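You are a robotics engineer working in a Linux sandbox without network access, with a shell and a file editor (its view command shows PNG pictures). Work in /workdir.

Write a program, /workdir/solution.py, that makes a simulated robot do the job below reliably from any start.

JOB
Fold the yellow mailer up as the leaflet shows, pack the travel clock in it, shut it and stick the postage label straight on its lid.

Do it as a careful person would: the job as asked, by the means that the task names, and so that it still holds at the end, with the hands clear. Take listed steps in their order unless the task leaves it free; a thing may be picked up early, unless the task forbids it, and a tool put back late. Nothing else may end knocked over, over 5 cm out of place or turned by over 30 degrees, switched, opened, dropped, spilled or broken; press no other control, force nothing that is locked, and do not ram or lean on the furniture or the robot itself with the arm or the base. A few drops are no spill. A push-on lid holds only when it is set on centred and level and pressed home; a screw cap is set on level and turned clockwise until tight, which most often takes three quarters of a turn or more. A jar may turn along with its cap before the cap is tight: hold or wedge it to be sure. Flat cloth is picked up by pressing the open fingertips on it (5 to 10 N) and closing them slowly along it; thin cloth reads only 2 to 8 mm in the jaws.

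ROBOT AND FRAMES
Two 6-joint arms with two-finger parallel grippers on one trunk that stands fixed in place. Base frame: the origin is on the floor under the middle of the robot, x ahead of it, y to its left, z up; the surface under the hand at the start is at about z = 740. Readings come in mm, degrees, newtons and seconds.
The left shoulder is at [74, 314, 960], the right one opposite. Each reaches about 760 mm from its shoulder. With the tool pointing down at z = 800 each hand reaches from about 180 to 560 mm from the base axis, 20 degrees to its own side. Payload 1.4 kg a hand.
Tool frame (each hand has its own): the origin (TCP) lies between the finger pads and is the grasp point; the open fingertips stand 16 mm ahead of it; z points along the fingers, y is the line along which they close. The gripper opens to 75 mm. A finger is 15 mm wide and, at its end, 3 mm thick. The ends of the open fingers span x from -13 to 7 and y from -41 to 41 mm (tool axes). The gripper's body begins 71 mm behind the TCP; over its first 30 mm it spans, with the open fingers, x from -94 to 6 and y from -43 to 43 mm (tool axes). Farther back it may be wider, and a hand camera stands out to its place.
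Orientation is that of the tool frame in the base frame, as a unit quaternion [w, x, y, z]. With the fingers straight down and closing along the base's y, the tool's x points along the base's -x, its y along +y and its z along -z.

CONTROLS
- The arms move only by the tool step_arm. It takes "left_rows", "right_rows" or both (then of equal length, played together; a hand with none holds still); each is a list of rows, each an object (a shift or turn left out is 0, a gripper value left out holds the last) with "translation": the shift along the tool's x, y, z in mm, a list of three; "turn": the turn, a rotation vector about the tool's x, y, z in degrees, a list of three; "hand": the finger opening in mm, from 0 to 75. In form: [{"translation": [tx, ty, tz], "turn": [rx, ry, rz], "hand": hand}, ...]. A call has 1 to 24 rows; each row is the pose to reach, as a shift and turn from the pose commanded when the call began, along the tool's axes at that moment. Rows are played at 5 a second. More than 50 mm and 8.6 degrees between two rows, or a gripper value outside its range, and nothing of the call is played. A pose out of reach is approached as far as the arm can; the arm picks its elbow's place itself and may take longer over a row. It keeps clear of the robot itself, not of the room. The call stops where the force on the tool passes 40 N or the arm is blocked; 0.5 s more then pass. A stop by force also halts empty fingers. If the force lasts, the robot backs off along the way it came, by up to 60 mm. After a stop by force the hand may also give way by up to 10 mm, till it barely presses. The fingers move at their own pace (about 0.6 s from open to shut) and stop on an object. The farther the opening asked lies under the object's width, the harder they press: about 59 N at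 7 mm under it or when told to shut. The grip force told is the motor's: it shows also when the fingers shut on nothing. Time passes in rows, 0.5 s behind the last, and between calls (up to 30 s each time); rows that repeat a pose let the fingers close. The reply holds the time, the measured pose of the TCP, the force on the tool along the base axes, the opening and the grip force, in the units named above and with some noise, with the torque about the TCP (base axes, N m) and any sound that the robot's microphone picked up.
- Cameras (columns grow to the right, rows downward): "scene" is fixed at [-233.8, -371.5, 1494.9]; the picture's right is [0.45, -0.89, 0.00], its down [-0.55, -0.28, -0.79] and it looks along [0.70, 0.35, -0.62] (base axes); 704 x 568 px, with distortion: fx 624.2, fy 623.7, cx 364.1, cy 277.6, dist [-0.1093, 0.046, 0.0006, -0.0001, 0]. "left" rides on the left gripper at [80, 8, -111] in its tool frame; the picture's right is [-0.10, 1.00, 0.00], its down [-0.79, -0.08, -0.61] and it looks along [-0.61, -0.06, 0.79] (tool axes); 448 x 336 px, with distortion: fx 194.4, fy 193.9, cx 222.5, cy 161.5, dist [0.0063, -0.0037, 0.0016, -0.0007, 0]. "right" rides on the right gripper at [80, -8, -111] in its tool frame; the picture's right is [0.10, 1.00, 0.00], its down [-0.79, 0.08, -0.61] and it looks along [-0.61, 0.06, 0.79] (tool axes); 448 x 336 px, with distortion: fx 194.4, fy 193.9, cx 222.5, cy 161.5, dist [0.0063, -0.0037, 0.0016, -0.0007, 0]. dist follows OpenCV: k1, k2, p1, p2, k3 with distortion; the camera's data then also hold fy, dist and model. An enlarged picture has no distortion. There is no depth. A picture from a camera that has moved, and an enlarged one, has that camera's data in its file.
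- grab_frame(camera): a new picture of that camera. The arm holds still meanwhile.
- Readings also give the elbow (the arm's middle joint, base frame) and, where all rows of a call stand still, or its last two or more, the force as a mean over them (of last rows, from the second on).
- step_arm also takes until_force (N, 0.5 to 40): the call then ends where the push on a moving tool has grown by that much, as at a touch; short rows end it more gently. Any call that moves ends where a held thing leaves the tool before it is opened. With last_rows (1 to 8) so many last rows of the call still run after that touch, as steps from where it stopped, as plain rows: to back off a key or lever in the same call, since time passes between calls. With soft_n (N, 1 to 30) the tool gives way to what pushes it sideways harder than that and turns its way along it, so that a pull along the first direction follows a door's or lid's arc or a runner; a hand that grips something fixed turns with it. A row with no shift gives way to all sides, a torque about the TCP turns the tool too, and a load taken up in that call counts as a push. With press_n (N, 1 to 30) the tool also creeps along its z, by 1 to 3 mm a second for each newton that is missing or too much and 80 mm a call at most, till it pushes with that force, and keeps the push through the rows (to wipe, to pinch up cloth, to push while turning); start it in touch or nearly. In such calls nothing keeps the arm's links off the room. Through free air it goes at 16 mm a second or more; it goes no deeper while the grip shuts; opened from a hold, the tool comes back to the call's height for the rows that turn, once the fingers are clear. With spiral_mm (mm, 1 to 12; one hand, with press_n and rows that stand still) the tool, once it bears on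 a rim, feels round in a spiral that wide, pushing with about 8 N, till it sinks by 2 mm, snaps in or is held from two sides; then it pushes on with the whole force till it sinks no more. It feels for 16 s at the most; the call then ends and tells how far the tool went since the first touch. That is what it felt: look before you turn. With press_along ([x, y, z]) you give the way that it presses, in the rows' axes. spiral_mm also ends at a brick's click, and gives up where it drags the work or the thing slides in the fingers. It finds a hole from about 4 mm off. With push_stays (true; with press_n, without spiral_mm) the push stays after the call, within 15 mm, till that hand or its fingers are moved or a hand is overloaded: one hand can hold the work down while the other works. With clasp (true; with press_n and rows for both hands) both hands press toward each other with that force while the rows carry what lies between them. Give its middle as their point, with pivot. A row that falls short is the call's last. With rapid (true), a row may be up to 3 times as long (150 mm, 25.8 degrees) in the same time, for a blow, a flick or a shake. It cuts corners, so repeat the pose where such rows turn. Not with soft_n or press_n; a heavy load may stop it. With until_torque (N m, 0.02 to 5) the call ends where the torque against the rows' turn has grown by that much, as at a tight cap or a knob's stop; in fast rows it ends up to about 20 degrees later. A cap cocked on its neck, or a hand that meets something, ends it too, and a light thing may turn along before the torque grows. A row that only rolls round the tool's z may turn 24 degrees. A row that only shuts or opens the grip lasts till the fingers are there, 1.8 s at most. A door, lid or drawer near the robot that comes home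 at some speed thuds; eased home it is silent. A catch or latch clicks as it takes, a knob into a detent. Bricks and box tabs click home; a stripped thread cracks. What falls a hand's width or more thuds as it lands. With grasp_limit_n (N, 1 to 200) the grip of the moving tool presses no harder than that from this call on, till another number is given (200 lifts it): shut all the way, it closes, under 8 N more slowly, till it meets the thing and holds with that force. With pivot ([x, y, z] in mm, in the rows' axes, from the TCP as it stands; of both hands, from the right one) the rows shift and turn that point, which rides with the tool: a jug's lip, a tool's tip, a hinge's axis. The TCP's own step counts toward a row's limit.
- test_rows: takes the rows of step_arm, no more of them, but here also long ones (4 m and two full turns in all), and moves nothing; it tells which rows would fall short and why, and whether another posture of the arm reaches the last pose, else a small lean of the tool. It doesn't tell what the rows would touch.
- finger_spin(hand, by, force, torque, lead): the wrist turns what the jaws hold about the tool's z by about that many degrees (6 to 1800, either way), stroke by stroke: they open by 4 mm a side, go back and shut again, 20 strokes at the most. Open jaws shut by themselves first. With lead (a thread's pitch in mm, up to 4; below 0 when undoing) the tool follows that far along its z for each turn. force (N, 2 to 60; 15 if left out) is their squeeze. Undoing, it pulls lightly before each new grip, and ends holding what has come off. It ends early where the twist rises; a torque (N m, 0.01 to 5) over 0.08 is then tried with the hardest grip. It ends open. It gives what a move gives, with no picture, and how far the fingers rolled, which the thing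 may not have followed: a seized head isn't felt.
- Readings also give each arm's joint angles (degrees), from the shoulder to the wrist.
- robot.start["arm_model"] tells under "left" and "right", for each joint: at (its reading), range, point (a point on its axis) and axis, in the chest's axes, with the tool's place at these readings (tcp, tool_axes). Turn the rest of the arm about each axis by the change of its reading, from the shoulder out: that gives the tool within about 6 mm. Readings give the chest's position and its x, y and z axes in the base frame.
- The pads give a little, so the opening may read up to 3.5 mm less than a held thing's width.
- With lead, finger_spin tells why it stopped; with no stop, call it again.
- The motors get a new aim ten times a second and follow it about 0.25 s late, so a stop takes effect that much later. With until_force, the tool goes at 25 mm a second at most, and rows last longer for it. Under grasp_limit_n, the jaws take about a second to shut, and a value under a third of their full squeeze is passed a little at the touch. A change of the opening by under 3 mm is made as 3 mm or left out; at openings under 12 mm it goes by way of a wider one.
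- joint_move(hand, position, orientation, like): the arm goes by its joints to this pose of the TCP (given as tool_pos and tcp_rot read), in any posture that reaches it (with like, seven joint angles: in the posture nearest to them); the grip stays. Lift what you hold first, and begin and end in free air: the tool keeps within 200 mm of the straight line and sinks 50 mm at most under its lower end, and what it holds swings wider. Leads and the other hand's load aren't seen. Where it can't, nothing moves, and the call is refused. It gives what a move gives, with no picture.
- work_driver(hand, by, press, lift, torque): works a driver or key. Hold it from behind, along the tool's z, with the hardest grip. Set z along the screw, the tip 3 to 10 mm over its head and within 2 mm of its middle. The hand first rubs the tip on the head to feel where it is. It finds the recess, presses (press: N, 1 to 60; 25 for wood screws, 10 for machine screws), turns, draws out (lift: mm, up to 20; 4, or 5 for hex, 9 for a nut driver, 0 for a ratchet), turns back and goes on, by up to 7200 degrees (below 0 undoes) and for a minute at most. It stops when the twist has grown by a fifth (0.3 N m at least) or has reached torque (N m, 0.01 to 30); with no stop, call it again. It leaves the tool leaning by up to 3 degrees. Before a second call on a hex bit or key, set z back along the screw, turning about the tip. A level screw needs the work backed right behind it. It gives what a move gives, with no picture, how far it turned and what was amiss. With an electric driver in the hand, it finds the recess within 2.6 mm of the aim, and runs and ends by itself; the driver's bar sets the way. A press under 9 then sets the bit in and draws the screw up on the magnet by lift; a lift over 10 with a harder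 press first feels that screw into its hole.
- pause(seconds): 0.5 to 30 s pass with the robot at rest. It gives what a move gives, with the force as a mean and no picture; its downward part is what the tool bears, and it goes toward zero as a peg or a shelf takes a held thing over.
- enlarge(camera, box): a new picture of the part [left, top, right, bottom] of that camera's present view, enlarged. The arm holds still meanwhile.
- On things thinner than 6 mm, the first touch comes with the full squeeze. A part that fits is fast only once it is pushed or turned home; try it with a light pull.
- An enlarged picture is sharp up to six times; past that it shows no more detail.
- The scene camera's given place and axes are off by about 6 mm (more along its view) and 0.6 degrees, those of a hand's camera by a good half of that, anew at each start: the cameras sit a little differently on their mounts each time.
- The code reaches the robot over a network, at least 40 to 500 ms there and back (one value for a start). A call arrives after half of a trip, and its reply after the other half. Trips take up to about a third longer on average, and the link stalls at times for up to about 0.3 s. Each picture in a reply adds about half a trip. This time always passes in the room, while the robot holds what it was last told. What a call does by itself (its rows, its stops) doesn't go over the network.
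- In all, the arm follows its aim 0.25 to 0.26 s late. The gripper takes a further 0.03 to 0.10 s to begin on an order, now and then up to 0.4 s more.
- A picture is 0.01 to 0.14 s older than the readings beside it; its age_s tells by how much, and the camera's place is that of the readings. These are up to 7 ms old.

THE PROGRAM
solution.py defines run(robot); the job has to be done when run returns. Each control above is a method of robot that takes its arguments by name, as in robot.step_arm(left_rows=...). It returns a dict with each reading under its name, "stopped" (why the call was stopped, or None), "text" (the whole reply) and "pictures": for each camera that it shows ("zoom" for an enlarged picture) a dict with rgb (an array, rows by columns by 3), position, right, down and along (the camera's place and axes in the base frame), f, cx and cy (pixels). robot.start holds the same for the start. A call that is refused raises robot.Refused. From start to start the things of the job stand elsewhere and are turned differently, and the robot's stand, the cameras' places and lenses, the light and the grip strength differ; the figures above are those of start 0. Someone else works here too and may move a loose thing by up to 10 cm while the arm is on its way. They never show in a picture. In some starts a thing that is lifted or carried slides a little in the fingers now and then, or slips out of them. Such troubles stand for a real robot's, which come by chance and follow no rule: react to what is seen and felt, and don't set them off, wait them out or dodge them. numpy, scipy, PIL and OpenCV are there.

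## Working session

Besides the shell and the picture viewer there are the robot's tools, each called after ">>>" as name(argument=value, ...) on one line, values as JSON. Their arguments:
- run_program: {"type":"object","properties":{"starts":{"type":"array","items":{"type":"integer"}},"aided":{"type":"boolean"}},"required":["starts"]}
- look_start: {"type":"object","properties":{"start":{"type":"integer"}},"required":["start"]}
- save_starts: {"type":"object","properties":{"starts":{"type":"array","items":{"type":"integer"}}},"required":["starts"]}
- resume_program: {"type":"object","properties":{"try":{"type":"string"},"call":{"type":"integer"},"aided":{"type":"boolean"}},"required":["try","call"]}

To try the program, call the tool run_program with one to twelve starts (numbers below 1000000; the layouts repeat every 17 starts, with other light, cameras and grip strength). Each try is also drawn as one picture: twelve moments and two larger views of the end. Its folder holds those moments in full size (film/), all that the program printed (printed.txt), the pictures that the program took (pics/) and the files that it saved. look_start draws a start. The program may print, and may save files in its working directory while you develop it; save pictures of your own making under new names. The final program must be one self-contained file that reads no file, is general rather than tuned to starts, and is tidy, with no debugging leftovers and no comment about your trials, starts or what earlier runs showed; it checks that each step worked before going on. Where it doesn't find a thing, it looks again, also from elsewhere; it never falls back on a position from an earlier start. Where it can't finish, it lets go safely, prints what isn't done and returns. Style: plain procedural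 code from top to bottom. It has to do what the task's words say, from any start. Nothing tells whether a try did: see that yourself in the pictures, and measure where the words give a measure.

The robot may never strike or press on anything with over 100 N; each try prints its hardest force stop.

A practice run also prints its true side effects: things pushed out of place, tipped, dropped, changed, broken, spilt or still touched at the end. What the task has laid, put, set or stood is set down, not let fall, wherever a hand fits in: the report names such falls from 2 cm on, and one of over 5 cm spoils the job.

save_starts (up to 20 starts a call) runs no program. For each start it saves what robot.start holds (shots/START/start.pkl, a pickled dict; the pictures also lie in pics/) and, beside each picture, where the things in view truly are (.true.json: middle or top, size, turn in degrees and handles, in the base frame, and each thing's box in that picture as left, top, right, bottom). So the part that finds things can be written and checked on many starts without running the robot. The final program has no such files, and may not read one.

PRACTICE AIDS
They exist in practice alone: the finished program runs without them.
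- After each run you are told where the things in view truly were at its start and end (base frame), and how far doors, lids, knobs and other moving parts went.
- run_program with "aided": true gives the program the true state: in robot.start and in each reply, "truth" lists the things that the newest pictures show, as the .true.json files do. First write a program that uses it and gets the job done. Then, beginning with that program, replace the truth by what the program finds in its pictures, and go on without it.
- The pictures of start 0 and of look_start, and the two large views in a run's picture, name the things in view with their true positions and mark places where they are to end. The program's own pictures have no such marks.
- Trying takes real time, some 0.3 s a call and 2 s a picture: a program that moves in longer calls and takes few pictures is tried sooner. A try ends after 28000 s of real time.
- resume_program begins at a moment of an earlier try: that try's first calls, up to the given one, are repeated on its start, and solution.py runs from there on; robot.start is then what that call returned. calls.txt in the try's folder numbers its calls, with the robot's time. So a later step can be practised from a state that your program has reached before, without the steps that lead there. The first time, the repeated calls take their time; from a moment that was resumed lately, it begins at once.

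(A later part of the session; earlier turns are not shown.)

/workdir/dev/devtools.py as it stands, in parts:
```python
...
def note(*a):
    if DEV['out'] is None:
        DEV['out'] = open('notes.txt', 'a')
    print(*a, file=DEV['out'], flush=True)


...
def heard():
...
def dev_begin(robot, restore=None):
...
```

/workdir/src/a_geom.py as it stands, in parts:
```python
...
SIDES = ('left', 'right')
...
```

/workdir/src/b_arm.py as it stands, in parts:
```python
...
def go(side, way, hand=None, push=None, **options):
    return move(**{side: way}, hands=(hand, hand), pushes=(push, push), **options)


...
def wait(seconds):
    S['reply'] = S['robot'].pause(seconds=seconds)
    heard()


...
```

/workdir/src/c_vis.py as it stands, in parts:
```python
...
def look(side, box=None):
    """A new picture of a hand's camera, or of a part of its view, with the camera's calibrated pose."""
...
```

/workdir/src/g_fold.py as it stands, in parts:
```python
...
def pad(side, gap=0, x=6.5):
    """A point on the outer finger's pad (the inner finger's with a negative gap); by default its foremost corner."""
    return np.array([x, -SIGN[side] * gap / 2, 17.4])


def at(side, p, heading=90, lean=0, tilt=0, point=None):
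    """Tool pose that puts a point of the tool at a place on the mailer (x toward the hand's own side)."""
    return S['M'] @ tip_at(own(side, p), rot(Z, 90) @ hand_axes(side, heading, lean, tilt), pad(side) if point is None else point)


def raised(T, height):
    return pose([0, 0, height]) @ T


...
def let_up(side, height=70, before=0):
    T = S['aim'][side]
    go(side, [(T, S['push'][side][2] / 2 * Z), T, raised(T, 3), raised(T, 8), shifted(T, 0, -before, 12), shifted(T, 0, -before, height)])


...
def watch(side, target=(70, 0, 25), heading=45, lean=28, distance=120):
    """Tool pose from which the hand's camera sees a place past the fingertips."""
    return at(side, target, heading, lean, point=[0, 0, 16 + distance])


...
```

>>> run_program(starts=[108,109,112,113,116,117])

```text
start 108: the program ran to its end; ended at 989 s after 504 calls; force stops 0; side effects: none; picture: runs/089_start108/film.png
truly, at the start (base frame, mm): yellow mailer middle [282.0, 45.0, 741.0], turned -92.0 degrees; travel clock middle [341.0, 452.0, 752.0], turned 136.0 degrees; yellow mailer inside top [286.0, 45.0, 743.0], turned -92.0 degrees; postage label middle [366.0, -165.0, 815.0], turned -124.0 degrees; yellow mailer right outer wall middle [278.0, -67.0, 741.0], turned to -0.0 degrees (shut 90.0, open 0.0); yellow mailer right wall top middle [277.0, -94.0, 741.0], turned to 0.0 degrees (shut 90.0, open 0.0); yellow mailer right front ear middle [204.0, -59.0, 741.0], turned to -0.0 degrees (shut 90.0, open 0.0); yellow mailer right inner wall middle [276.0, -121.0, 741.0], turned to 0.0 degrees (shut 90.0, open 0.0); yellow mailer left inner wall middle [289.0, 212.0, 741.0], turned to 0.0 degrees (shut 90.0, open 0.0); yellow mailer right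 back ear middle [352.0, -64.0, 741.0], turned to 0.0 degrees (shut 90.0, open 0.0); yellow mailer left wall top middle [288.0, 185.0, 741.0], turned to -0.0 degrees (shut 90.0, open 0.0); yellow mailer front wall middle [207.0, 48.0, 741.0], turned to 0.0 degrees (shut 90.0, open 0.0); yellow mailer left back ear middle [360.0, 149.0, 741.0], turned to 0.0 degrees (shut 90.0, open 0.0); yellow mailer back wall middle [358.0, 42.0, 741.0], turned to -0.0 degrees (shut 90.0, open 0.0); yellow mailer left outer wall middle [287.0, 158.0, 741.0], turned to -0.0 degrees (shut 90.0, open 0.0); label feeder middle [400.0, -188.0, 777.0], turned -124.0 degrees
truly, at the end (base frame, mm): yellow mailer middle [366.0, 86.0, 741.0], turned -91.0 degrees; yellow mailer inside top [370.0, 86.0, 743.0], turned -91.0 degrees; postage label middle [368.0, 67.0, 789.0], turned -91.0 degrees; label feeder middle [401.0, -188.0, 777.0], turned -124.0 degrees; yellow mailer left wall top middle [368.0, 171.0, 790.0], turned to 86.0 degrees (shut 90.0, open 0.0); yellow mailer left outer wall middle [368.0, 174.0, 766.0], turned to 89.4 degrees (shut 90.0, open 0.0); yellow mailer left lid wing middle [368.0, 163.0, 770.0], turned to 88.6 degrees (shut 90.0, open 0.0); yellow mailer left inner wall middle [368.0, 167.0, 767.0], turned to 93.2 degrees (shut 90.0, open 0.0); yellow mailer right wall top middle [364.0, 1.0, 789.0], turned to 92.4 degrees (shut 90.0, open 0.0); letter box door of flat 8 middle [192.0, -496.0, 1007.0], turned to 0.0 degrees (shut 0.0, open 88.0); letter box lock of flat 7 middle [362.0, -510.0, 990.0], turned to 0.0 degrees (shut 0.0, open 90.0); letter flap of flat 8 middle [192.0, -496.0, 1040.0], turned to -0.0 degrees (shut 0.0, open 80.0); yellow mailer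 right outer wall middle [364.0, -3.0, 766.0], turned to 89.4 degrees (shut 90.0, open 0.0); yellow mailer lid middle [367.0, 86.0, 787.0], turned to 91.5 degrees (shut 90.0, open 0.0); yellow mailer right inner wall middle [365.0, 4.0, 766.0], turned to 86.7 degrees (shut 90.0, open 0.0); yellow mailer right lid wing middle [365.0, 8.0, 770.0], turned to 88.6 degrees (shut 90.0, open 0.0)
truly, parts that move: yellow mailer right outer wall turns from 90 (shut) to 0 (open) degrees: -0 at the start, -0 to 90.7 on the way, 89.4 at the end; yellow mailer right wall top turns from 90 (shut) to 0 (open) degrees: 0 at the start, 0 to 98.8 on the way, 92.4 at the end; yellow mailer right front ear turns from 90 (shut) to 0 (open) degrees: -0 at the start, -1.4 to 142.6 on the way, 89.4 at the end; yellow mailer right inner wall turns from 90 (shut) to 0 (open) degrees: 0 at the start, 0 to 90.9 on the way, 86.7 at the end; yellow mailer left inner wall turns from 90 (shut) to 0 (open) degrees: 0 at the start, 0 to 122.1 on the way, 93.2 at the end; yellow mailer right back ear turns from 90 (shut) to 0 (open) degrees: 0 at the start, -6.7 to 137.4 on the way, 89.4 at the end; yellow mailer left wall top turns from 90 (shut) to 0 (open) degrees: -0 at the start, -0.1 to 89.3 on the way, 86 at the end; yellow mailer front wall turns from 90 (shut) to 0 (open) degrees: 0 at the start, 0 to 134.9 on the way, 89.4 at the end
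The mailer is folded, packed, shut and labelled.

start 109: the program ran to its end; ended at 1001 s after 481 calls; force stops 0; side effects: none; picture: runs/089_start109/film.png
truly, at the start (base frame, mm): yellow mailer middle [334.0, 7.0, 741.0], turned 6.0 degrees; travel clock middle [397.0, 360.0, 752.0], turned 127.0 degrees; yellow mailer inside top [334.0, 11.0, 743.0], turned 6.0 degrees; postage label middle [414.0, -267.0, 815.0], turned -68.0 degrees; yellow mailer front wall middle [342.0, -68.0, 741.0], turned to 0.0 degrees (shut 90.0, open 0.0); yellow mailer left front ear middle [235.0, -78.0, 741.0], turned to -0.0 degrees (shut 90.0, open 0.0); yellow mailer left outer wall middle [222.0, -4.0, 741.0], turned to -0.0 degrees (shut 90.0, open 0.0); label feeder middle [452.0, -252.0, 777.0], turned -68.0 degrees; yellow mailer right front ear middle [448.0, -56.0, 741.0], turned to -0.0 degrees (shut 90.0, open 0.0); yellow mailer left wall top middle [195.0, -7.0, 741.0], turned to -0.0 degrees (shut 90.0, open 0.0); yellow mailer left inner wall middle [169.0, -10.0, 741.0], turned to -0.0 degrees (shut 90.0, open 0.0); yellow mailer right outer wall middle [446.0, 18.0, 741.0], turned to -0.0 degrees (shut 90.0, open 0.0); yellow mailer back wall middle [327.0, 82.0, 741.0], turned to -0.0 degrees (shut 90.0, open 0.0); yellow mailer left back ear middle [220.0, 70.0, 741.0], turned to 0.0 degrees (shut 90.0, open 0.0); yellow mailer right wall top middle [473.0, 21.0, 741.0], turned to 0.0 degrees (shut 90.0, open 0.0); yellow mailer right inner wall middle [500.0, 24.0, 741.0], turned to 0.0 degrees (shut 90.0, open 0.0)
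truly, at the end (base frame, mm): yellow mailer middle [376.0, 50.0, 741.0], turned -85.0 degrees; yellow mailer inside top [380.0, 50.0, 743.0], turned -85.0 degrees; postage label middle [380.0, 30.0, 790.0], turned -85.0 degrees; label feeder middle [452.0, -252.0, 777.0], turned -68.0 degrees; yellow mailer left wall top middle [369.0, 135.0, 790.0], turned to 85.8 degrees (shut 90.0, open 0.0); yellow mailer right wall top middle [384.0, -35.0, 790.0], turned to 90.0 degrees (shut 90.0, open 0.0); yellow mailer left outer wall middle [368.0, 138.0, 766.0], turned to 89.4 degrees (shut 90.0, open 0.0); yellow mailer left inner wall middle [369.0, 131.0, 767.0], turned to 93.3 degrees (shut 90.0, open 0.0); yellow mailer left lid wing middle [369.0, 127.0, 770.0], turned to 88.7 degrees (shut 90.0, open 0.0); yellow mailer right outer wall middle [384.0, -38.0, 766.0], turned to 89.4 degrees (shut 90.0, open 0.0); yellow mailer right lid wing middle [383.0, -27.0, 770.0], turned to 88.6 degrees (shut 90.0, open 0.0); yellow mailer right inner wall middle [383.0, -31.0, 766.0], turned to 89.1 degrees (shut 90.0, open 0.0); yellow mailer right back ear middle [413.0, -32.0, 764.0], turned to 89.4 degrees (shut 90.0, open 0.0); letter box door of flat 8 middle [242.0, -546.0, 1007.0], turned to 0.0 degrees (shut 0.0, open 88.0); letter flap of flat 8 middle [242.0, -546.0, 1040.0], turned to -0.0 degrees (shut 0.0, open 80.0); yellow mailer lid middle [377.0, 50.0, 787.0], turned to 91.4 degrees (shut 90.0, open 0.0)
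truly, parts that move: yellow mailer front wall turns from 90 (shut) to 0 (open) degrees: 0 at the start, 0 to 134.9 on the way, 89.3 at the end; yellow mailer left front ear turns from 90 (shut) to 0 (open) degrees: -0 at the start, -1.4 to 142.8 on the way, 89.4 at the end; yellow mailer left outer wall turns from 90 (shut) to 0 (open) degrees: -0 at the start, -0 to 93.2 on the way, 89.4 at the end; yellow mailer right front ear turns from 90 (shut) to 0 (open) degrees: -0 at the start, -1.4 to 143.1 on the way, 89.4 at the end; yellow mailer left wall top turns from 90 (shut) to 0 (open) degrees: -0 at the start, -0.1 to 88.1 on the way, 85.8 at the end; yellow mailer left inner wall turns from 90 (shut) to 0 (open) degrees: -0 at the start, -0 to 120.1 on the way, 93.3 at the end; yellow mailer right outer wall turns from 90 (shut) to 0 (open) degrees: -0 at the start, -0 to 90.6 on the way, 89.4 at the end; yellow mailer back wall turns from 90 (shut) to 0 (open) degrees: -0 at the start, -0 to 91.6 on the way, 91.2 at the end
The mailer is folded, packed, shut and labelled.

start 112: the program ran to its end; ended at 1040 s after 524 calls; force stops 0; side effects: none; picture: runs/089_start112/film.png
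truly, at the start (base frame, mm): yellow mailer middle [270.0, 215.0, 741.0], turned -96.0 degrees; travel clock middle [319.0, 456.0, 752.0], turned 26.0 degrees; yellow mailer inside top [274.0, 215.0, 743.0], turned -96.0 degrees; postage label middle [411.0, -120.0, 815.0], turned -87.0 degrees; yellow mailer right inner wall middle [252.0, 50.0, 741.0], turned to 0.0 degrees (shut 90.0, open 0.0); yellow mailer right wall top middle [255.0, 76.0, 741.0], turned to 0.0 degrees (shut 90.0, open 0.0); yellow mailer right outer wall middle [258.0, 103.0, 741.0], turned to -0.0 degrees (shut 90.0, open 0.0); yellow mailer right back ear middle [332.0, 101.0, 741.0], turned to 0.0 degrees (shut 90.0, open 0.0); yellow mailer right front ear middle [185.0, 117.0, 741.0], turned to -0.0 degrees (shut 90.0, open 0.0); yellow mailer left outer wall middle [282.0, 327.0, 741.0], turned to -0.0 degrees (shut 90.0, open 0.0); yellow mailer left front ear middle [208.0, 329.0, 741.0], turned to -0.0 degrees (shut 90.0, open 0.0); yellow mailer left wall top middle [285.0, 354.0, 741.0], turned to -0.0 degrees (shut 90.0, open 0.0); yellow mailer right lid wing middle [410.0, 106.0, 741.0], turned to 0.0 degrees (shut 90.0, open 0.0); yellow mailer left inner wall middle [288.0, 381.0, 741.0], turned to 0.0 degrees (shut 90.0, open 0.0); yellow mailer left back ear middle [355.0, 314.0, 741.0], turned to 0.0 degrees (shut 90.0, open 0.0); yellow mailer front wall middle [195.0, 223.0, 741.0], turned to 0.0 degrees (shut 90.0, open 0.0)
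truly, at the end (base frame, mm): yellow mailer middle [384.0, 83.0, 741.0], turned -87.0 degrees; yellow mailer inside top [388.0, 84.0, 743.0], turned -87.0 degrees; postage label middle [384.0, 64.0, 789.0], turned -87.0 degrees; letter box lock of flat 7 middle [362.0, -460.0, 990.0], turned to 0.0 degrees (shut 0.0, open 90.0); yellow mailer left wall top middle [379.0, 169.0, 790.0], turned to 88.2 degrees (shut 90.0, open 0.0); letter box door of flat 8 middle [192.0, -446.0, 1007.0], turned to 0.0 degrees (shut 0.0, open 88.0); letter flap of flat 8 middle [192.0, -446.0, 1040.0], turned to -0.0 degrees (shut 0.0, open 80.0); yellow mailer left outer wall middle [379.0, 172.0, 766.0], turned to 89.4 degrees (shut 90.0, open 0.0); yellow mailer left lid wing middle [380.0, 161.0, 770.0], turned to 88.6 degrees (shut 90.0, open 0.0); yellow mailer left inner wall middle [380.0, 165.0, 766.0], turned to 90.9 degrees (shut 90.0, open 0.0); letter box door of flat 7 middle [462.0, -446.0, 1007.0], turned to 0.0 degrees (shut 0.0, open 88.0); label feeder middle [452.0, -118.0, 777.0], turned -87.0 degrees; letter flap of flat 7 middle [462.0, -446.0, 1040.0], turned to -0.0 degrees (shut 0.0, open 80.0); letter box door of flat 6 middle [192.0, -446.0, 1132.0], turned to 0.0 degrees (shut 0.0, open 88.0); yellow mailer right wall top middle [389.0, -2.0, 789.0], turned to 91.6 degrees (shut 90.0, open 0.0); letter box door of flat 5 middle [462.0, -446.0, 1132.0], turned to 0.0 degrees (shut 0.0, open 88.0)
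truly, parts that move: yellow mailer right inner wall turns from 90 (shut) to 0 (open) degrees: 0 at the start, 0 to 110.4 on the way, 87.5 at the end; yellow mailer right wall top turns from 90 (shut) to 0 (open) degrees: 0 at the start, 0 to 93.7 on the way, 91.6 at the end; yellow mailer right outer wall turns from 90 (shut) to 0 (open) degrees: -0 at the start, -0 to 90.6 on the way, 89.4 at the end; yellow mailer right back ear turns from 90 (shut) to 0 (open) degrees: 0 at the start, -6.7 to 137.2 on the way, 89.4 at the end; yellow mailer right front ear turns from 90 (shut) to 0 (open) degrees: -0 at the start, -1.4 to 145 on the way, 89.4 at the end; yellow mailer left outer wall turns from 90 (shut) to 0 (open) degrees: -0 at the start, -0 to 92 on the way, 89.4 at the end; yellow mailer left front ear turns from 90 (shut) to 0 (open) degrees: -0 at the start, -1.4 to 149.2 on the way, 89.4 at the end; yellow mailer left wall top turns from 90 (shut) to 0 (open) degrees: -0 at the start, -0.1 to 93.7 on the way, 88.2 at the end
The mailer is folded, packed, shut and labelled.

start 113: the program ran to its end; ended at 1063 s after 480 calls; force stops 0; side effects: none; picture: runs/089_start113/film.png
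truly, at the start (base frame, mm): yellow mailer middle [457.0, 163.0, 741.0], turned -62.0 degrees; travel clock middle [508.0, 414.0, 752.0], turned 157.0 degrees; yellow mailer inside top [461.0, 165.0, 743.0], turned -62.0 degrees; postage label middle [538.0, -241.0, 815.0], turned -106.0 degrees; letter box door of flat 8 middle [342.0, -496.0, 1007.0], turned to 0.0 degrees (shut 0.0, open 88.0); letter box lock of flat 8 middle [242.0, -510.0, 990.0], turned to 0.0 degrees (shut 0.0, open 90.0); letter flap of flat 8 middle [342.0, -496.0, 1040.0], turned to -0.0 degrees (shut 0.0, open 80.0); letter box door of flat 6 middle [342.0, -496.0, 1132.0], turned to 0.0 degrees (shut 0.0, open 88.0); letter flap of flat 6 middle [342.0, -496.0, 1165.0], turned to -0.0 degrees (shut 0.0, open 80.0); letter box lock of flat 7 middle [512.0, -510.0, 990.0], turned to 0.0 degrees (shut 0.0, open 90.0); letter box lock of flat 5 middle [512.0, -510.0, 1115.0], turned to 0.0 degrees (shut 0.0, open 90.0); letter box door of flat 7 middle [612.0, -496.0, 1007.0], turned to 0.0 degrees (shut 0.0, open 88.0); letter flap of flat 7 middle [612.0, -496.0, 1040.0], turned to -0.0 degrees (shut 0.0, open 80.0); label feeder middle [577.0, -252.0, 777.0], turned -106.0 degrees; letter box door of flat 5 middle [612.0, -496.0, 1132.0], turned to 0.0 degrees (shut 0.0, open 88.0); yellow mailer left inner wall middle [378.0, 309.0, 741.0], turned to 0.0 degrees (shut 90.0, open 0.0)
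truly, at the end (base frame, mm): yellow mailer middle [378.0, 73.0, 741.0], turned -90.0 degrees; yellow mailer inside top [382.0, 73.0, 743.0], turned -90.0 degrees; postage label middle [380.0, 52.0, 789.0], turned -91.0 degrees; yellow mailer left wall top middle [379.0, 159.0, 790.0], turned to 89.7 degrees (shut 90.0, open 0.0); letter box door of flat 8 middle [342.0, -496.0, 1007.0], turned to 0.0 degrees (shut 0.0, open 88.0); yellow mailer left outer wall middle [379.0, 162.0, 766.0], turned to 89.4 degrees (shut 90.0, open 0.0); letter flap of flat 8 middle [342.0, -496.0, 1040.0], turned to -0.0 degrees (shut 0.0, open 80.0); yellow mailer left lid wing middle [379.0, 151.0, 770.0], turned to 88.6 degrees (shut 90.0, open 0.0); yellow mailer left inner wall middle [379.0, 155.0, 766.0], turned to 89.4 degrees (shut 90.0, open 0.0); letter box lock of flat 8 middle [242.0, -510.0, 990.0], turned to 0.0 degrees (shut 0.0, open 90.0); yellow mailer right wall top middle [378.0, -12.0, 789.0], turned to 91.9 degrees (shut 90.0, open 0.0); yellow mailer right outer wall middle [378.0, -15.0, 766.0], turned to 89.4 degrees (shut 90.0, open 0.0); letter box door of flat 6 middle [342.0, -496.0, 1132.0], turned to 0.0 degrees (shut 0.0, open 88.0); yellow mailer right lid wing middle [378.0, -4.0, 770.0], turned to 88.6 degrees (shut 90.0, open 0.0); yellow mailer right inner wall middle [378.0, -8.0, 766.0], turned to 87.2 degrees (shut 90.0, open 0.0); letter box lock of flat 6 middle [242.0, -510.0, 1115.0], turned to 0.0 degrees (shut 0.0, open 90.0)
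truly, parts that move: letter box door of flat 8 turns from 0 (shut) to 88 (open) degrees: 0 at the start, 0 to 0 on the way, 0 at the end; letter box lock of flat 8 turns from 0 (shut) to 90 (open) degrees: 0 at the start, 0 to 0 on the way, 0 at the end; letter flap of flat 8 turns from 0 (shut) to 80 (open) degrees: -0 at the start, -0 to -0 on the way, -0 at the end; letter box door of flat 6 turns from 0 (shut) to 88 (open) degrees: 0 at the start, 0 to 0 on the way, 0 at the end; letter flap of flat 6 turns from 0 (shut) to 80 (open) degrees: -0 at the start, -0 to -0 on the way, -0 at the end; letter box lock of flat 7 turns from 0 (shut) to 90 (open) degrees: 0 at the start, 0 to 0 on the way, 0 at the end; letter box lock of flat 5 turns from 0 (shut) to 90 (open) degrees: 0 at the start, 0 to 0 on the way, 0 at the end; letter box door of flat 7 turns from 0 (shut) to 88 (open) degrees: 0 at the start, 0 to 0 on the way, 0 at the end
The mailer is folded, packed, shut and labelled.

start 116: the program ran to its end; ended at 1027 s after 481 calls; force stops 0; side effects: none; picture: runs/089_start116/film.png
truly, at the start (base frame, mm): yellow mailer middle [427.0, 30.0, 741.0], turned -95.0 degrees; travel clock middle [407.0, 409.0, 752.0], turned -33.0 degrees; yellow mailer inside top [430.0, 30.0, 743.0], turned -95.0 degrees; postage label middle [517.0, -199.0, 815.0], turned -66.0 degrees; yellow mailer left front ear middle [362.0, 144.0, 741.0], turned to -0.0 degrees (shut 90.0, open 0.0); yellow mailer right front ear middle [343.0, -70.0, 741.0], turned to -0.0 degrees (shut 90.0, open 0.0); yellow mailer left wall top middle [439.0, 170.0, 741.0], turned to -0.0 degrees (shut 90.0, open 0.0); yellow mailer left inner wall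 middle [441.0, 196.0, 741.0], turned to 0.0 degrees (shut 90.0, open 0.0); yellow mailer left outer wall middle [437.0, 143.0, 741.0], turned to -0.0 degrees (shut 90.0, open 0.0); yellow mailer right inner wall middle [412.0, -135.0, 741.0], turned to 0.0 degrees (shut 90.0, open 0.0); yellow mailer right wall top middle [414.0, -109.0, 741.0], turned to 0.0 degrees (shut 90.0, open 0.0); yellow mailer right outer wall middle [416.0, -82.0, 741.0], turned to -0.0 degrees (shut 90.0, open 0.0); yellow mailer front wall middle [352.0, 37.0, 741.0], turned to 0.0 degrees (shut 90.0, open 0.0); yellow mailer left back ear middle [510.0, 130.0, 741.0], turned to 0.0 degrees (shut 90.0, open 0.0); yellow mailer right back ear middle [491.0, -83.0, 741.0], turned to 0.0 degrees (shut 90.0, open 0.0); yellow mailer back wall middle [502.0, 24.0, 741.0], turned to -0.0 degrees (shut 90.0, open 0.0)
truly, at the end (base frame, mm): yellow mailer middle [386.0, 68.0, 741.0], turned -88.0 degrees; yellow mailer inside top [390.0, 68.0, 743.0], turned -88.0 degrees; postage label middle [387.0, 47.0, 789.0], turned -88.0 degrees; yellow mailer left wall top middle [383.0, 153.0, 790.0], turned to 89.5 degrees (shut 90.0, open 0.0); letter box door of flat 8 middle [292.0, -496.0, 1007.0], turned to 0.0 degrees (shut 0.0, open 88.0); yellow mailer left outer wall middle [383.0, 156.0, 766.0], turned to 89.4 degrees (shut 90.0, open 0.0); letter flap of flat 8 middle [292.0, -496.0, 1040.0], turned to -0.0 degrees (shut 0.0, open 80.0); yellow mailer left lid wing middle [383.0, 145.0, 770.0], turned to 88.6 degrees (shut 90.0, open 0.0); yellow mailer left inner wall middle [383.0, 149.0, 766.0], turned to 89.6 degrees (shut 90.0, open 0.0); yellow mailer right wall top middle [390.0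, -17.0, 789.0], turned to 92.3 degrees (shut 90.0, open 0.0); yellow mailer right outer wall middle [390.0, -21.0, 766.0], turned to 89.4 degrees (shut 90.0, open 0.0); letter box door of flat 6 middle [292.0, -496.0, 1132.0], turned to 0.0 degrees (shut 0.0, open 88.0); yellow mailer right lid wing middle [390.0, -10.0, 770.0], turned to 88.6 degrees (shut 90.0, open 0.0); yellow mailer right inner wall middle [390.0, -14.0, 766.0], turned to 86.9 degrees (shut 90.0, open 0.0); yellow mailer right back ear middle [419.0, -16.0, 764.0], turned to 89.4 degrees (shut 90.0, open 0.0); label feeder middle [554.0, -183.0, 777.0], turned -66.0 degrees
truly, parts that move: yellow mailer left front ear turns from 90 (shut) to 0 (open) degrees: -0 at the start, -1 to 146.7 on the way, 89.4 at the end; yellow mailer right front ear turns from 90 (shut) to 0 (open) degrees: -0 at the start, -1 to 142.3 on the way, 89.4 at the end; yellow mailer left wall top turns from 90 (shut) to 0 (open) degrees: -0 at the start, -0.1 to 93.4 on the way, 89.5 at the end; yellow mailer left inner wall turns from 90 (shut) to 0 (open) degrees: 0 at the start, 0 to 121.3 on the way, 89.6 at the end; yellow mailer left outer wall turns from 90 (shut) to 0 (open) degrees: -0 at the start, -0 to 92.9 on the way, 89.4 at the end; yellow mailer right inner wall turns from 90 (shut) to 0 (open) degrees: 0 at the start, 0 to 107.3 on the way, 86.9 at the end; yellow mailer right wall top turns from 90 (shut) to 0 (open) degrees: 0 at the start, 0 to 98.9 on the way, 92.3 at the end; yellow mailer right outer wall turns from 90 (shut) to 0 (open) degrees: -0 at the start, -0 to 90.6 on the way, 89.4 at the end
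The mailer is folded, packed, shut and labelled.

start 117: the program ran to its end; ended at 1062 s after 515 calls; force stops 0; side effects: none; picture: runs/089_start117/film.png
truly, at the start (base frame, mm): yellow mailer middle [339.0, 125.0, 741.0], turned -121.0 degrees; travel clock middle [338.0, 460.0, 752.0], turned 149.0 degrees; yellow mailer inside top [342.0, 123.0, 743.0], turned -121.0 degrees; postage label middle [422.0, -227.0, 815.0], turned -74.0 degrees; letter box door of flat 8 middle [242.0, -496.0, 1007.0], turned to 0.0 degrees (shut 0.0, open 88.0); letter box lock of flat 7 middle [412.0, -510.0, 990.0], turned to 0.0 degrees (shut 0.0, open 90.0); yellow mailer left front ear middle [330.0, 255.0, 741.0], turned to -0.0 degrees (shut 90.0, open 0.0); yellow mailer left outer wall middle [396.0, 222.0, 741.0], turned to -0.0 degrees (shut 90.0, open 0.0); yellow mailer left wall top middle [410.0, 245.0, 741.0], turned to -0.0 degrees (shut 90.0, open 0.0); yellow mailer left inner wall middle [424.0, 268.0, 741.0], turned to 0.0 degrees (shut 90.0, open 0.0); letter box door of flat 7 middle [512.0, -496.0, 1007.0], turned to 0.0 degrees (shut 0.0, open 88.0); yellow mailer front wall middle [274.0, 163.0, 741.0], turned to 0.0 degrees (shut 90.0, open 0.0); letter flap of flat 7 middle [512.0, -496.0, 1040.0], turned to -0.0 degrees (shut 0.0, open 80.0); yellow mailer left back ear middle [457.0, 179.0, 741.0], turned to 0.0 degrees (shut 90.0, open 0.0); yellow mailer back wall middle [404.0, 86.0, 741.0], turned to -0.0 degrees (shut 90.0, open 0.0); label feeder middle [462.0, -216.0, 777.0], turned -74.0 degrees
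truly, at the end (base frame, mm): yellow mailer middle [384.0, 70.0, 741.0], turned -87.0 degrees; yellow mailer inside top [388.0, 71.0, 743.0], turned -87.0 degrees; postage label middle [387.0, 50.0, 789.0], turned -88.0 degrees; label feeder middle [461.0, -217.0, 777.0], turned -73.0 degrees; yellow mailer left wall top middle [380.0, 156.0, 790.0], turned to 76.5 degrees (shut 90.0, open 0.0); yellow mailer left outer wall middle [380.0, 159.0, 766.0], turned to 89.6 degrees (shut 90.0, open 0.0); yellow mailer left inner wall middle [380.0, 152.0, 768.0], turned to 102.4 degrees (shut 90.0, open 0.0); letter box door of flat 8 middle [242.0, -496.0, 1007.0], turned to 0.0 degrees (shut 0.0, open 88.0); yellow mailer left lid wing middle [380.0, 148.0, 770.0], turned to 88.7 degrees (shut 90.0, open 0.0); letter flap of flat 8 middle [242.0, -496.0, 1040.0], turned to -0.0 degrees (shut 0.0, open 80.0); yellow mailer right wall top middle [387.0, -15.0, 790.0], turned to 88.8 degrees (shut 90.0, open 0.0); yellow mailer right outer wall middle [388.0, -18.0, 766.0], turned to 89.4 degrees (shut 90.0, open 0.0); yellow mailer right inner wall middle [387.0, -11.0, 766.0], turned to 90.4 degrees (shut 90.0, open 0.0); yellow mailer right lid wing middle [387.0, -7.0, 770.0], turned to 88.6 degrees (shut 90.0, open 0.0); letter box door of flat 6 middle [242.0, -496.0, 1132.0], turned to 0.0 degrees (shut 0.0, open 88.0); yellow mailer right back ear middle [416.0, -13.0, 764.0], turned to 89.4 degrees (shut 90.0, open 0.0)
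truly, parts that move: letter box door of flat 8 turns from 0 (shut) to 88 (open) degrees: 0 at the start, 0 to 0 on the way, 0 at the end; letter box lock of flat 7 turns from 0 (shut) to 90 (open) degrees: 0 at the start, 0 to 0 on the way, 0 at the end; yellow mailer left front ear turns from 90 (shut) to 0 (open) degrees: -0 at the start, -0.9 to 140.5 on the way, 89.4 at the end; yellow mailer left outer wall turns from 90 (shut) to 0 (open) degrees: -0 at the start, -0 to 91.9 on the way, 89.6 at the end; yellow mailer left wall top turns from 90 (shut) to 0 (open) degrees: -0 at the start, -0.1 to 80.8 on the way, 76.5 at the end; yellow mailer left inner wall turns from 90 (shut) to 0 (open) degrees: 0 at the start, 0 to 120.5 on the way, 102.4 at the end; letter box door of flat 7 turns from 0 (shut) to 88 (open) degrees: 0 at the start, 0 to 0 on the way, 0 at the end; yellow mailer front wall turns from 90 (shut) to 0 (open) degrees: 0 at the start, 0 to 134.6 on the way, 89.4 at the end
The mailer is folded, packed, shut and labelled.
```

```bash
cd /workdir; ls runs/089_start117 runs/089_start117/film; head -c 900 runs/089_start117/calls.txt; for d in runs/089_*; do echo $d $(grep -c click $d/calls.txt) $(grep -c thud $d/calls.txt) $(grep -c "out of reach" $d/calls.txt); done
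```

```text
runs/089_start117:
calls.txt
film
film.png
pics
printed.txt
solution.py

runs/089_start117/film:
00_0s.png
01_34s.png
02_70s.png
03_104s.png
04_155s.png
05_238s.png
06_311s.png
07_455s.png
08_630s.png
09_792s.png
10_927s.png
11_1062s.png
1 2.0 s step_arm
2 2.1 s grab_frame
3 2.2 s grab_frame
4 3.0 s grab_frame
5 5.0 s step_arm
6 5.1 s grab_frame
7 5.2 s enlarge
8 7.7 s step_arm
9 7.7 s grab_frame
10 7.8 s enlarge
11 10.1 s step_arm
12 10.2 s grab_frame
13 13.2 s step_arm
14 13.3 s grab_frame
15 15.9 s step_arm
16 16.0 s grab_frame
17 16.1 s grab_frame
18 18.4 s step_arm
19 18.4 s grab_frame
20 18.6 s enlarge
21 21.0 s step_arm
22 21.1 s grab_frame
23 21.2 s enlarge
24 23.4 s step_arm
25 23.6 s grab_frame
26 26.7 s step_arm
27 26.8 s grab_frame
28 29.4 s step_arm
29 29.5 s grab_frame
30 33.8 s step_arm
31 33.8 s grab_frame
32 36.7 s step_arm
33 36.7 s grab_frame
34 38.0 s step_arm
35 38.1 s grab_frame
36 40.0 s step_arm
37 40.0 s grab_frame
38 42.4 s step_arm
39 42.5 s grab_frame
40 42.6 s grab_frame
41 45.8 s step_arm
42 49.7 s step_arm
43 52.0 s step_arm
44 52.1 s grab_frame
45 52.2 s grab_frame
46 55.6 s step_arm
47 58runs/089_start108 0 0 0
runs/089_start109 0 0 0
runs/089_start112 0 0 0
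runs/089_start113 0 0 0
runs/089_start116 0 0 0
runs/089_start117 0 0 0
```

View /workdir/runs/089_start117/film.png

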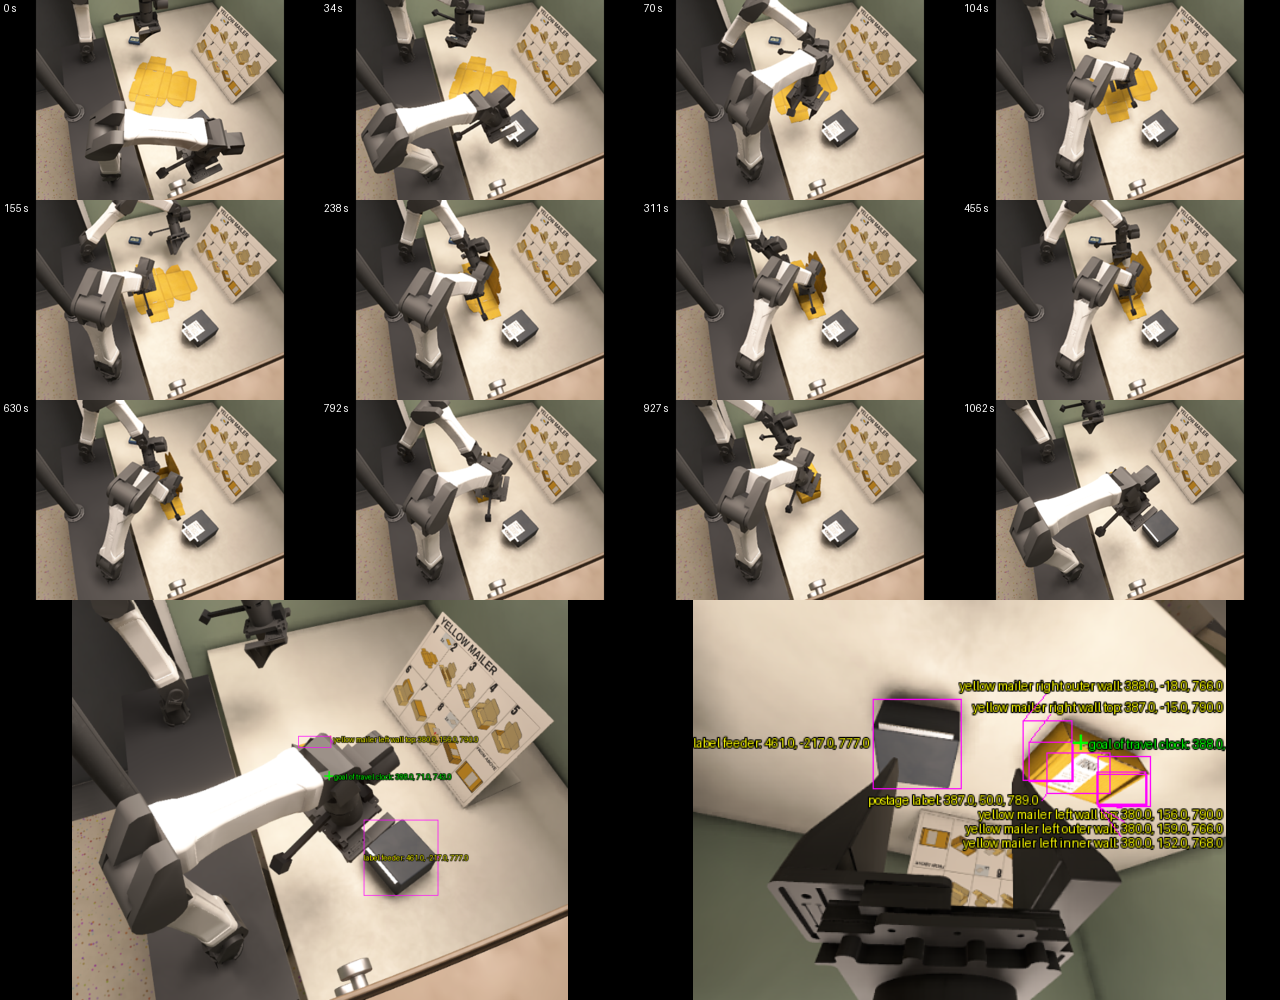

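```bash
cd /workdir && grep "^==" runs/088_start18/notes.txt | tail -9 | tr '\n' ';'; cat dev/x.py; grep -h -o "lt=[0-9]*" runs/088_start18/notes.txt | tr '\n' ' '; for d in runs/08[478]_*; do echo -n "$d: "; grep -v fit $d/notes.txt | grep -o "lt=[0-9]*" | tail -1; done
```

```text
== inspect 405 ;== fork_tuck 411 ;== lower_lid 429 ;== inspect 432 ;== press_lid 437 ;== inspect 440 ;== take_label 455 ;== lay_label 469 ;== inspect 472 ;def run(robot):
    dev_begin(robot,[('084_start15','339'),('084_start11','275')])
    DEV['point'] = {s: pad(s) for s in SIDES}; DEV['step']=1
    if DEV['calls']==339:
        side='right'
        def test(tag,**row):
            r=S['robot'].test_rows(right_rows=[row]); note(tag,row,r['text'][:300])
        for h in (0,34,60): test('loaded',hand=h)
        go(side, (S['aim'][side], -3 * Z), rows=3)
        note(S['reply']['right_joint angles'], [l for l in S['reply']['text'].split('\n') if 'right joints' in l])
        for h in (0,20,34,60): test('unloaded',hand=h)
        for t in ([2,0,0],[-2,0,0],[0,2,0],[0,-2,0],[0,0,2],[0,0,-2]): test('turn',hand=34,turn=t)
        test('shift',hand=34,translation=[0,0,-1])
        try: grip(side,34,3)
        except Halted: pass
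        note(S['reply']['right_joint angles'])
        return
    side='left'
    go(side, (seating(side, 0), -8 * Z), rows=4, grasp_limit_n=30)
    seat_tab(side)
    wait(3)
    leave_side_wall(side)
    wait(10); go(side,parked(side)); look(side)
lt=10 lt=8 lt=1 lt=6 lt=10 lt=50 lt=57 lt=60 lt=65 lt=76 lt=80 lt=84 lt=82 lt=90 runs/084_start11: lt=79
runs/084_start13: lt=78
runs/084_start14: lt=79
runs/084_start15: lt=79
runs/084_start16: lt=80
runs/084_start8: lt=81
runs/087_start17: lt=92
runs/087_start21: lt=90
runs/087_start24: lt=87
runs/087_start26: lt=89
runs/087_start27: lt=87
runs/087_start29: lt=90
runs/088_start18: lt=82
runs/088_start19: lt=87
runs/088_start20: lt=90
runs/088_start22: lt=89
runs/088_start34: lt=88
runs/088_start46: lt=85
```

```bash
cd /workdir && cat > dev/x.py <<'E'
def run(robot):
    dev_begin(robot,('088_start18','440'))
    DEV['point'] = {s: pad(s) for s in SIDES}; DEV['step']=.7
    go('right', watch('right', (-70, 0, 45), 70, 35, 170))
    side='left'
    for force in (10, 17, 24, 30):
        T = at(side, (81, 0, 52), 90, 4, 0, pad(side, 0, 2))
        go(side, [raised(T, 40), raised(T, 8)], 24)
        go(side, [raised(T, -1), (T, -force * Z)], rows=3)
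        wait(3)
        look('right'); look('left'); heard()
        let_up(side, 40)
        look('right'); look('left'); heard()
    wait(20); look('right'); look('left'); heard()
E
./mk x
```

```text
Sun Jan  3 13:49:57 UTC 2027
```

>>> resume_program(try="088_start18", call=440, aided=true)

```text
start 18: the program crashed; ended at 907 s after 2 calls; force stops 0; side effects: none; picture: runs/090_start18/film.png
truly, at the start (base frame, mm): yellow mailer middle [463.0, -58.0, 741.0], turned -99.0 degrees; travel clock middle [441.0, 301.0, 752.0], turned 20.0 degrees; yellow mailer inside top [467.0, -59.0, 743.0], turned -99.0 degrees; postage label middle [548.0, -281.0, 815.0], turned -116.0 degrees; letter box lock of flat 8 middle [242.0, -610.0, 990.0], turned to 0.0 degrees (shut 0.0, open 90.0); letter box door of flat 8 middle [342.0, -596.0, 1007.0], turned to 0.0 degrees (shut 0.0, open 88.0); letter flap of flat 8 middle [342.0, -596.0, 1040.0], turned to -0.0 degrees (shut 0.0, open 80.0); yellow mailer left front ear middle [407.0, 60.0, 741.0], turned to -0.0 degrees (shut 90.0, open 0.0); yellow mailer front wall middle [388.0, -46.0, 741.0], turned to 0.0 degrees (shut 90.0, open 0.0); yellow mailer left outer wall middle [481.0, 53.0, 741.0], turned to -0.0 degrees (shut 90.0, open 0.0); yellow mailer left wall top middle [485.0, 80.0, 741.0], turned to -0.0 degrees (shut 90.0, open 0.0); yellow mailer left inner wall middle [490.0, 106.0, 741.0], turned to 0.0 degrees (shut 90.0, open 0.0); yellow mailer left back ear middle [553.0, 35.0, 741.0], turned to 0.0 degrees (shut 90.0, open 0.0); yellow mailer right front ear middle [372.0, -152.0, 741.0], turned to -0.0 degrees (shut 90.0, open 0.0); yellow mailer back wall middle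 [537.0, -71.0, 741.0], turned to -0.0 degrees (shut 90.0, open 0.0); yellow mailer right outer wall middle [444.0, -169.0, 741.0], turned to -0.0 degrees (shut 90.0, open 0.0)
truly, at the end (base frame, mm): yellow mailer middle [383.0, 54.0, 741.0], turned -89.0 degrees; travel clock middle [382.0, 54.0, 755.0], turned -88.0 degrees; yellow mailer inside top [387.0, 54.0, 743.0], turned -89.0 degrees; postage label middle [548.0, -281.0, 815.0], turned -116.0 degrees; yellow mailer left wall top middle [381.0, 139.0, 790.0], turned to 81.6 degrees (shut 90.0, open 0.0); yellow mailer left lid wing middle [381.0, 131.0, 770.0], turned to 88.7 degrees (shut 90.0, open 0.0); yellow mailer left inner wall middle [381.0, 135.0, 767.0], turned to 97.5 degrees (shut 90.0, open 0.0); yellow mailer left outer wall middle [381.0, 142.0, 766.0], turned to 89.5 degrees (shut 90.0, open 0.0); yellow mailer left back ear middle [410.0, 140.0, 764.0], turned to 89.4 degrees (shut 90.0, open 0.0); yellow mailer left front ear middle [351.0, 138.0, 765.0], turned to 89.4 degrees (shut 90.0, open 0.0); yellow mailer lid middle [383.0, 54.0, 787.0], turned to 91.2 degrees (shut 90.0, open 0.0); yellow mailer back wall middle [434.0, 55.0, 766.0], turned to 91.4 degrees (shut 90.0, open 0.0); yellow mailer tuck flap middle [334.0, 53.0, 764.0], turned to 88.3 degrees (shut 90.0, open 0.0); yellow mailer front wall middle [331.0, 53.0, 765.0], turned to 89.1 degrees (shut 90.0, open 0.0); yellow mailer right wall top middle [385.0, -31.0, 790.0], turned to 88.9 degrees (shut 90.0, open 0.0); yellow mailer right lid wing middle [385.0, -23.0, 770.0], turned to 88.6 degrees (shut 90.0, open 0.0)
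truly, parts that move: letter box lock of flat 8 turns from 0 (shut) to 90 (open) degrees: 0 at the start, 0 to 0 on the way, 0 at the end; letter box door of flat 8 turns from 0 (shut) to 88 (open) degrees: 0 at the start, 0 to 0 on the way, 0 at the end; letter flap of flat 8 turns from 0 (shut) to 80 (open) degrees: -0 at the start, -0 to -0 on the way, -0 at the end; yellow mailer left front ear turns from 90 (shut) to 0 (open) degrees: -0 at the start, -1.4 to 144 on the way, 89.4 at the end; yellow mailer front wall turns from 90 (shut) to 0 (open) degrees: 0 at the start, 0 to 134.8 on the way, 89.1 at the end; yellow mailer left outer wall turns from 90 (shut) to 0 (open) degrees: -0 at the start, -0 to 92.5 on the way, 89.5 at the end; yellow mailer left wall top turns from 90 (shut) to 0 (open) degrees: -0 at the start, -0.1 to 84.8 on the way, 81.6 at the end; yellow mailer left inner wall turns from 90 (shut) to 0 (open) degrees: 0 at the start, 0 to 122.2 on the way, 97.5 at the end
Traceback (most recent call last):
  File "solution.py", line 2144, in run
    go(side, [raised(T, 40), raised(T, 8)], 24)
    ~~^^^^^^^^^^^^^^^^^^^^^^^^^^^^^^^^^^^^^^^^^
  File "solution.py", line 348, in go
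    return move(**{side: way}, hands=(hand, hand), pushes=(push, push), **options)
  File "solution.py", line 344, in move
    return play({side: path + path[-1:] * hold for side, path in paths.items()}, **options)
  File "solution.py", line 321, in play
    targets = targets[send(cut_rows(targets), options):]
                      ~~~~^^^^^^^^^^^^^^^^^^^^^^^^^^^^
  File "solution.py", line 292, in send
    raise Halted('an arm fell short')
<run_path>.Halted: an arm fell short
```

```bash
cd /workdir && cut -c1-300 runs/090_start18/notes.txt; sed -i "s/    go('right', watch('right', (-70, 0, 45), 70, 35, 170))/    go('right', watch('right', (-20, 0, 45), 70, 45, 200))/" dev/x.py; ./mk x
```

```text
#441 t904 L(-115 -43 128) e(0 0 1) f(0 0 -1) o75.0 R(25 -33 181) e(-1 2 2) f(-1 0 -1) o75.0  M 383 54 741 y-89 t0 | F=89 L=91 T=88 lo=90 lt=82 li=98 lfe=89 lbe=89 lw=89 rt=89 ri=90 rw=89 
#442 t906 L(-84 5 74) e(2 5 14) f(0 1 -7) o24.1  | B=91 !hands=7 left hand out of reach, approached as far as the arm can: row 9 (row 9: the arm would meet the other arm; short by 16.0 mm and 1.0 degrees)
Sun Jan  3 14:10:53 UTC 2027
```

>>> resume_program(try="088_start18", call=440, aided=true)

```text
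start 18: the program ran to its end; ended at 962 s after 36 calls; force stops 0; side effects: none; picture: runs/091_start18/film.png
truly, at the start (base frame, mm): yellow mailer middle [463.0, -58.0, 741.0], turned -99.0 degrees; travel clock middle [441.0, 301.0, 752.0], turned 20.0 degrees; yellow mailer inside top [467.0, -59.0, 743.0], turned -99.0 degrees; postage label middle [548.0, -281.0, 815.0], turned -116.0 degrees; letter box lock of flat 8 middle [242.0, -610.0, 990.0], turned to 0.0 degrees (shut 0.0, open 90.0); letter box door of flat 8 middle [342.0, -596.0, 1007.0], turned to 0.0 degrees (shut 0.0, open 88.0); letter flap of flat 8 middle [342.0, -596.0, 1040.0], turned to -0.0 degrees (shut 0.0, open 80.0); yellow mailer left front ear middle [407.0, 60.0, 741.0], turned to -0.0 degrees (shut 90.0, open 0.0); yellow mailer front wall middle [388.0, -46.0, 741.0], turned to 0.0 degrees (shut 90.0, open 0.0); yellow mailer left outer wall middle [481.0, 53.0, 741.0], turned to -0.0 degrees (shut 90.0, open 0.0); yellow mailer left wall top middle [485.0, 80.0, 741.0], turned to -0.0 degrees (shut 90.0, open 0.0); yellow mailer left inner wall middle [490.0, 106.0, 741.0], turned to 0.0 degrees (shut 90.0, open 0.0); yellow mailer left back ear middle [553.0, 35.0, 741.0], turned to 0.0 degrees (shut 90.0, open 0.0); yellow mailer right front ear middle [372.0, -152.0, 741.0], turned to -0.0 degrees (shut 90.0, open 0.0); yellow mailer back wall middle [537.0, -71.0, 741.0], turned to -0.0 degrees (shut 90.0, open 0.0); yellow mailer right outer wall middle [444.0, -169.0, 741.0], turned to -0.0 degrees (shut 90.0, open 0.0)
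truly, at the end (base frame, mm): postage label middle [548.0, -281.0, 815.0], turned -116.0 degrees; yellow mailer left wall top middle [381.0, 139.0, 789.0], turned to 95.0 degrees (shut 90.0, open 0.0); yellow mailer left lid wing middle [381.0, 132.0, 771.0], turned to 87.3 degrees (shut 90.0, open 0.0); yellow mailer left inner wall middle [381.0, 136.0, 766.0], turned to 85.3 degrees (shut 90.0, open 0.0); yellow mailer left outer wall middle [381.0, 143.0, 766.0], turned to 89.5 degrees (shut 90.0, open 0.0); yellow mailer lid middle [384.0, 54.0, 788.0], turned to 90.6 degrees (shut 90.0, open 0.0); yellow mailer back wall middle [434.0, 55.0, 766.0], turned to 91.2 degrees (shut 90.0, open 0.0); yellow mailer tuck flap middle [334.0, 53.0, 766.0], turned to 88.8 degrees (shut 90.0, open 0.0); yellow mailer front wall middle [331.0, 53.0, 765.0], turned to 89.3 degrees (shut 90.0, open 0.0); yellow mailer right wall top middle [385.0, -31.0, 790.0], turned to 88.9 degrees (shut 90.0, open 0.0); yellow mailer right lid wing middle [385.0, -23.0, 771.0], turned to 88.6 degrees (shut 90.0, open 0.0); yellow mailer right inner wall middle [385.0, -27.0, 766.0], turned to 90.3 degrees (shut 90.0, open 0.0); yellow mailer right outer wall middle [385.0, -34.0, 766.0], turned to 89.4 degrees (shut 90.0, open 0.0); label feeder middle [585.0, -299.0, 777.0], turned -116.0 degrees
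truly, parts that move: letter box lock of flat 8 turns from 0 (shut) to 90 (open) degrees: 0 at the start, 0 to 0 on the way, 0 at the end; letter box door of flat 8 turns from 0 (shut) to 88 (open) degrees: 0 at the start, 0 to 0 on the way, 0 at the end; letter flap of flat 8 turns from 0 (shut) to 80 (open) degrees: -0 at the start, -0 to -0 on the way, -0 at the end; yellow mailer left front ear turns from 90 (shut) to 0 (open) degrees: -0 at the start, -0 to -0 on the way, -0 at the end; yellow mailer front wall turns from 90 (shut) to 0 (open) degrees: 0 at the start, 0 to 89.3 on the way, 89.3 at the end; yellow mailer left outer wall turns from 90 (shut) to 0 (open) degrees: -0 at the start, -0 to 89.6 on the way, 89.5 at the end; yellow mailer left wall top turns from 90 (shut) to 0 (open) degrees: -0 at the start, -0 to 95.2 on the way, 95 at the end; yellow mailer left inner wall turns from 90 (shut) to 0 (open) degrees: 0 at the start, 0 to 97.5 on the way, 85.3 at the end
```

```bash
cd /workdir && sed 's/  */ /g' runs/091_start18/notes.txt | grep -v "^#[0-9]* t[0-9]* | *$" | cut -c1-170
```

```text
#441 t904 L(-115 -43 128) e(0 0 1) f(0 0 -1) o75.0 R(116 -49 183) e(0 1 2) f(-1 1 -1) o75.0 
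#442 t906 L(-87 0 60) e(-2 0 0) f(0 0 0) o24.1 
#443 t908 L(-85 0 52) e(0 0 0) f(0 0 -10) o23.9 
#444 t912 
#446 t912 
#447 t914 L(-85 1 90) e(1 1 -2) f(0 0 1) o24.1 
#449 t914 
#450 t915 L(-85 0 60) e(0 0 1) f(0 0 0) o24.1 
#451 t917 L(-85 1 50) e(0 1 -2) f(0 0 -16) o23.9 
#452 t921 
#454 t921 
#455 t923 L(-86 2 90) e(0 2 -1) f(0 0 1) o24.1 
#457 t923 
#458 t924 L(-86 -1 61) e(0 -1 1) f(0 0 -1) o24.1 
#459 t926 L(-85 0 49) e(1 0 -3) f(0 0 -23) o23.9 
#460 t930 
#462 t930 
#463 t932 L(-86 1 91) e(-1 1 -1) f(0 0 0) o24.1 
#465 t932 
#466 t933 L(-86 0 60) e(0 0 0) f(0 0 0) o24.1 
#467 t935 L(-85 -3 47) e(1 -3 -4) f(0 0 -28) o23.9 
#468 t939 
#470 t939 
#471 t941 L(-85 0 92) e(1 0 1) f(0 0 0) o24.1 
#473 t941 
#474 t962 
#476 t962 
```

```bash
cd /workdir && cat > dev/x.py <<'E'
def run(robot):
    dev_begin(robot,('088_start18','440'))
    DEV['point'] = {s: pad(s) for s in SIDES}; DEV['step']=.7
    def tell(tag):
        for s in SIDES: look(s)
        note(tag, {k: DEV['seen'].get('yellow mailer '+n,{}).get('now') for n,k in SHORT.items() if k in ('lt','li','L','T','lw')})
    go('right', watch('right', (-20, 0, 45), 70, 45, 200))
    side='left'
    tell('start'); wait(30); tell('waited')
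    for force in (8, 12, 16, 20, 25):
        T = at(side, (81, 0, 52), 90, 4, 0, pad(side, 0, 2))
        go(side, [raised(T, 40), raised(T, 8)], 24)
        go(side, [raised(T, -1), (T, -force * Z)], rows=3)
        wait(3)
        let_up(side, 40)
        tell(force)
E
./mk x
```

```text
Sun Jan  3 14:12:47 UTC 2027
```

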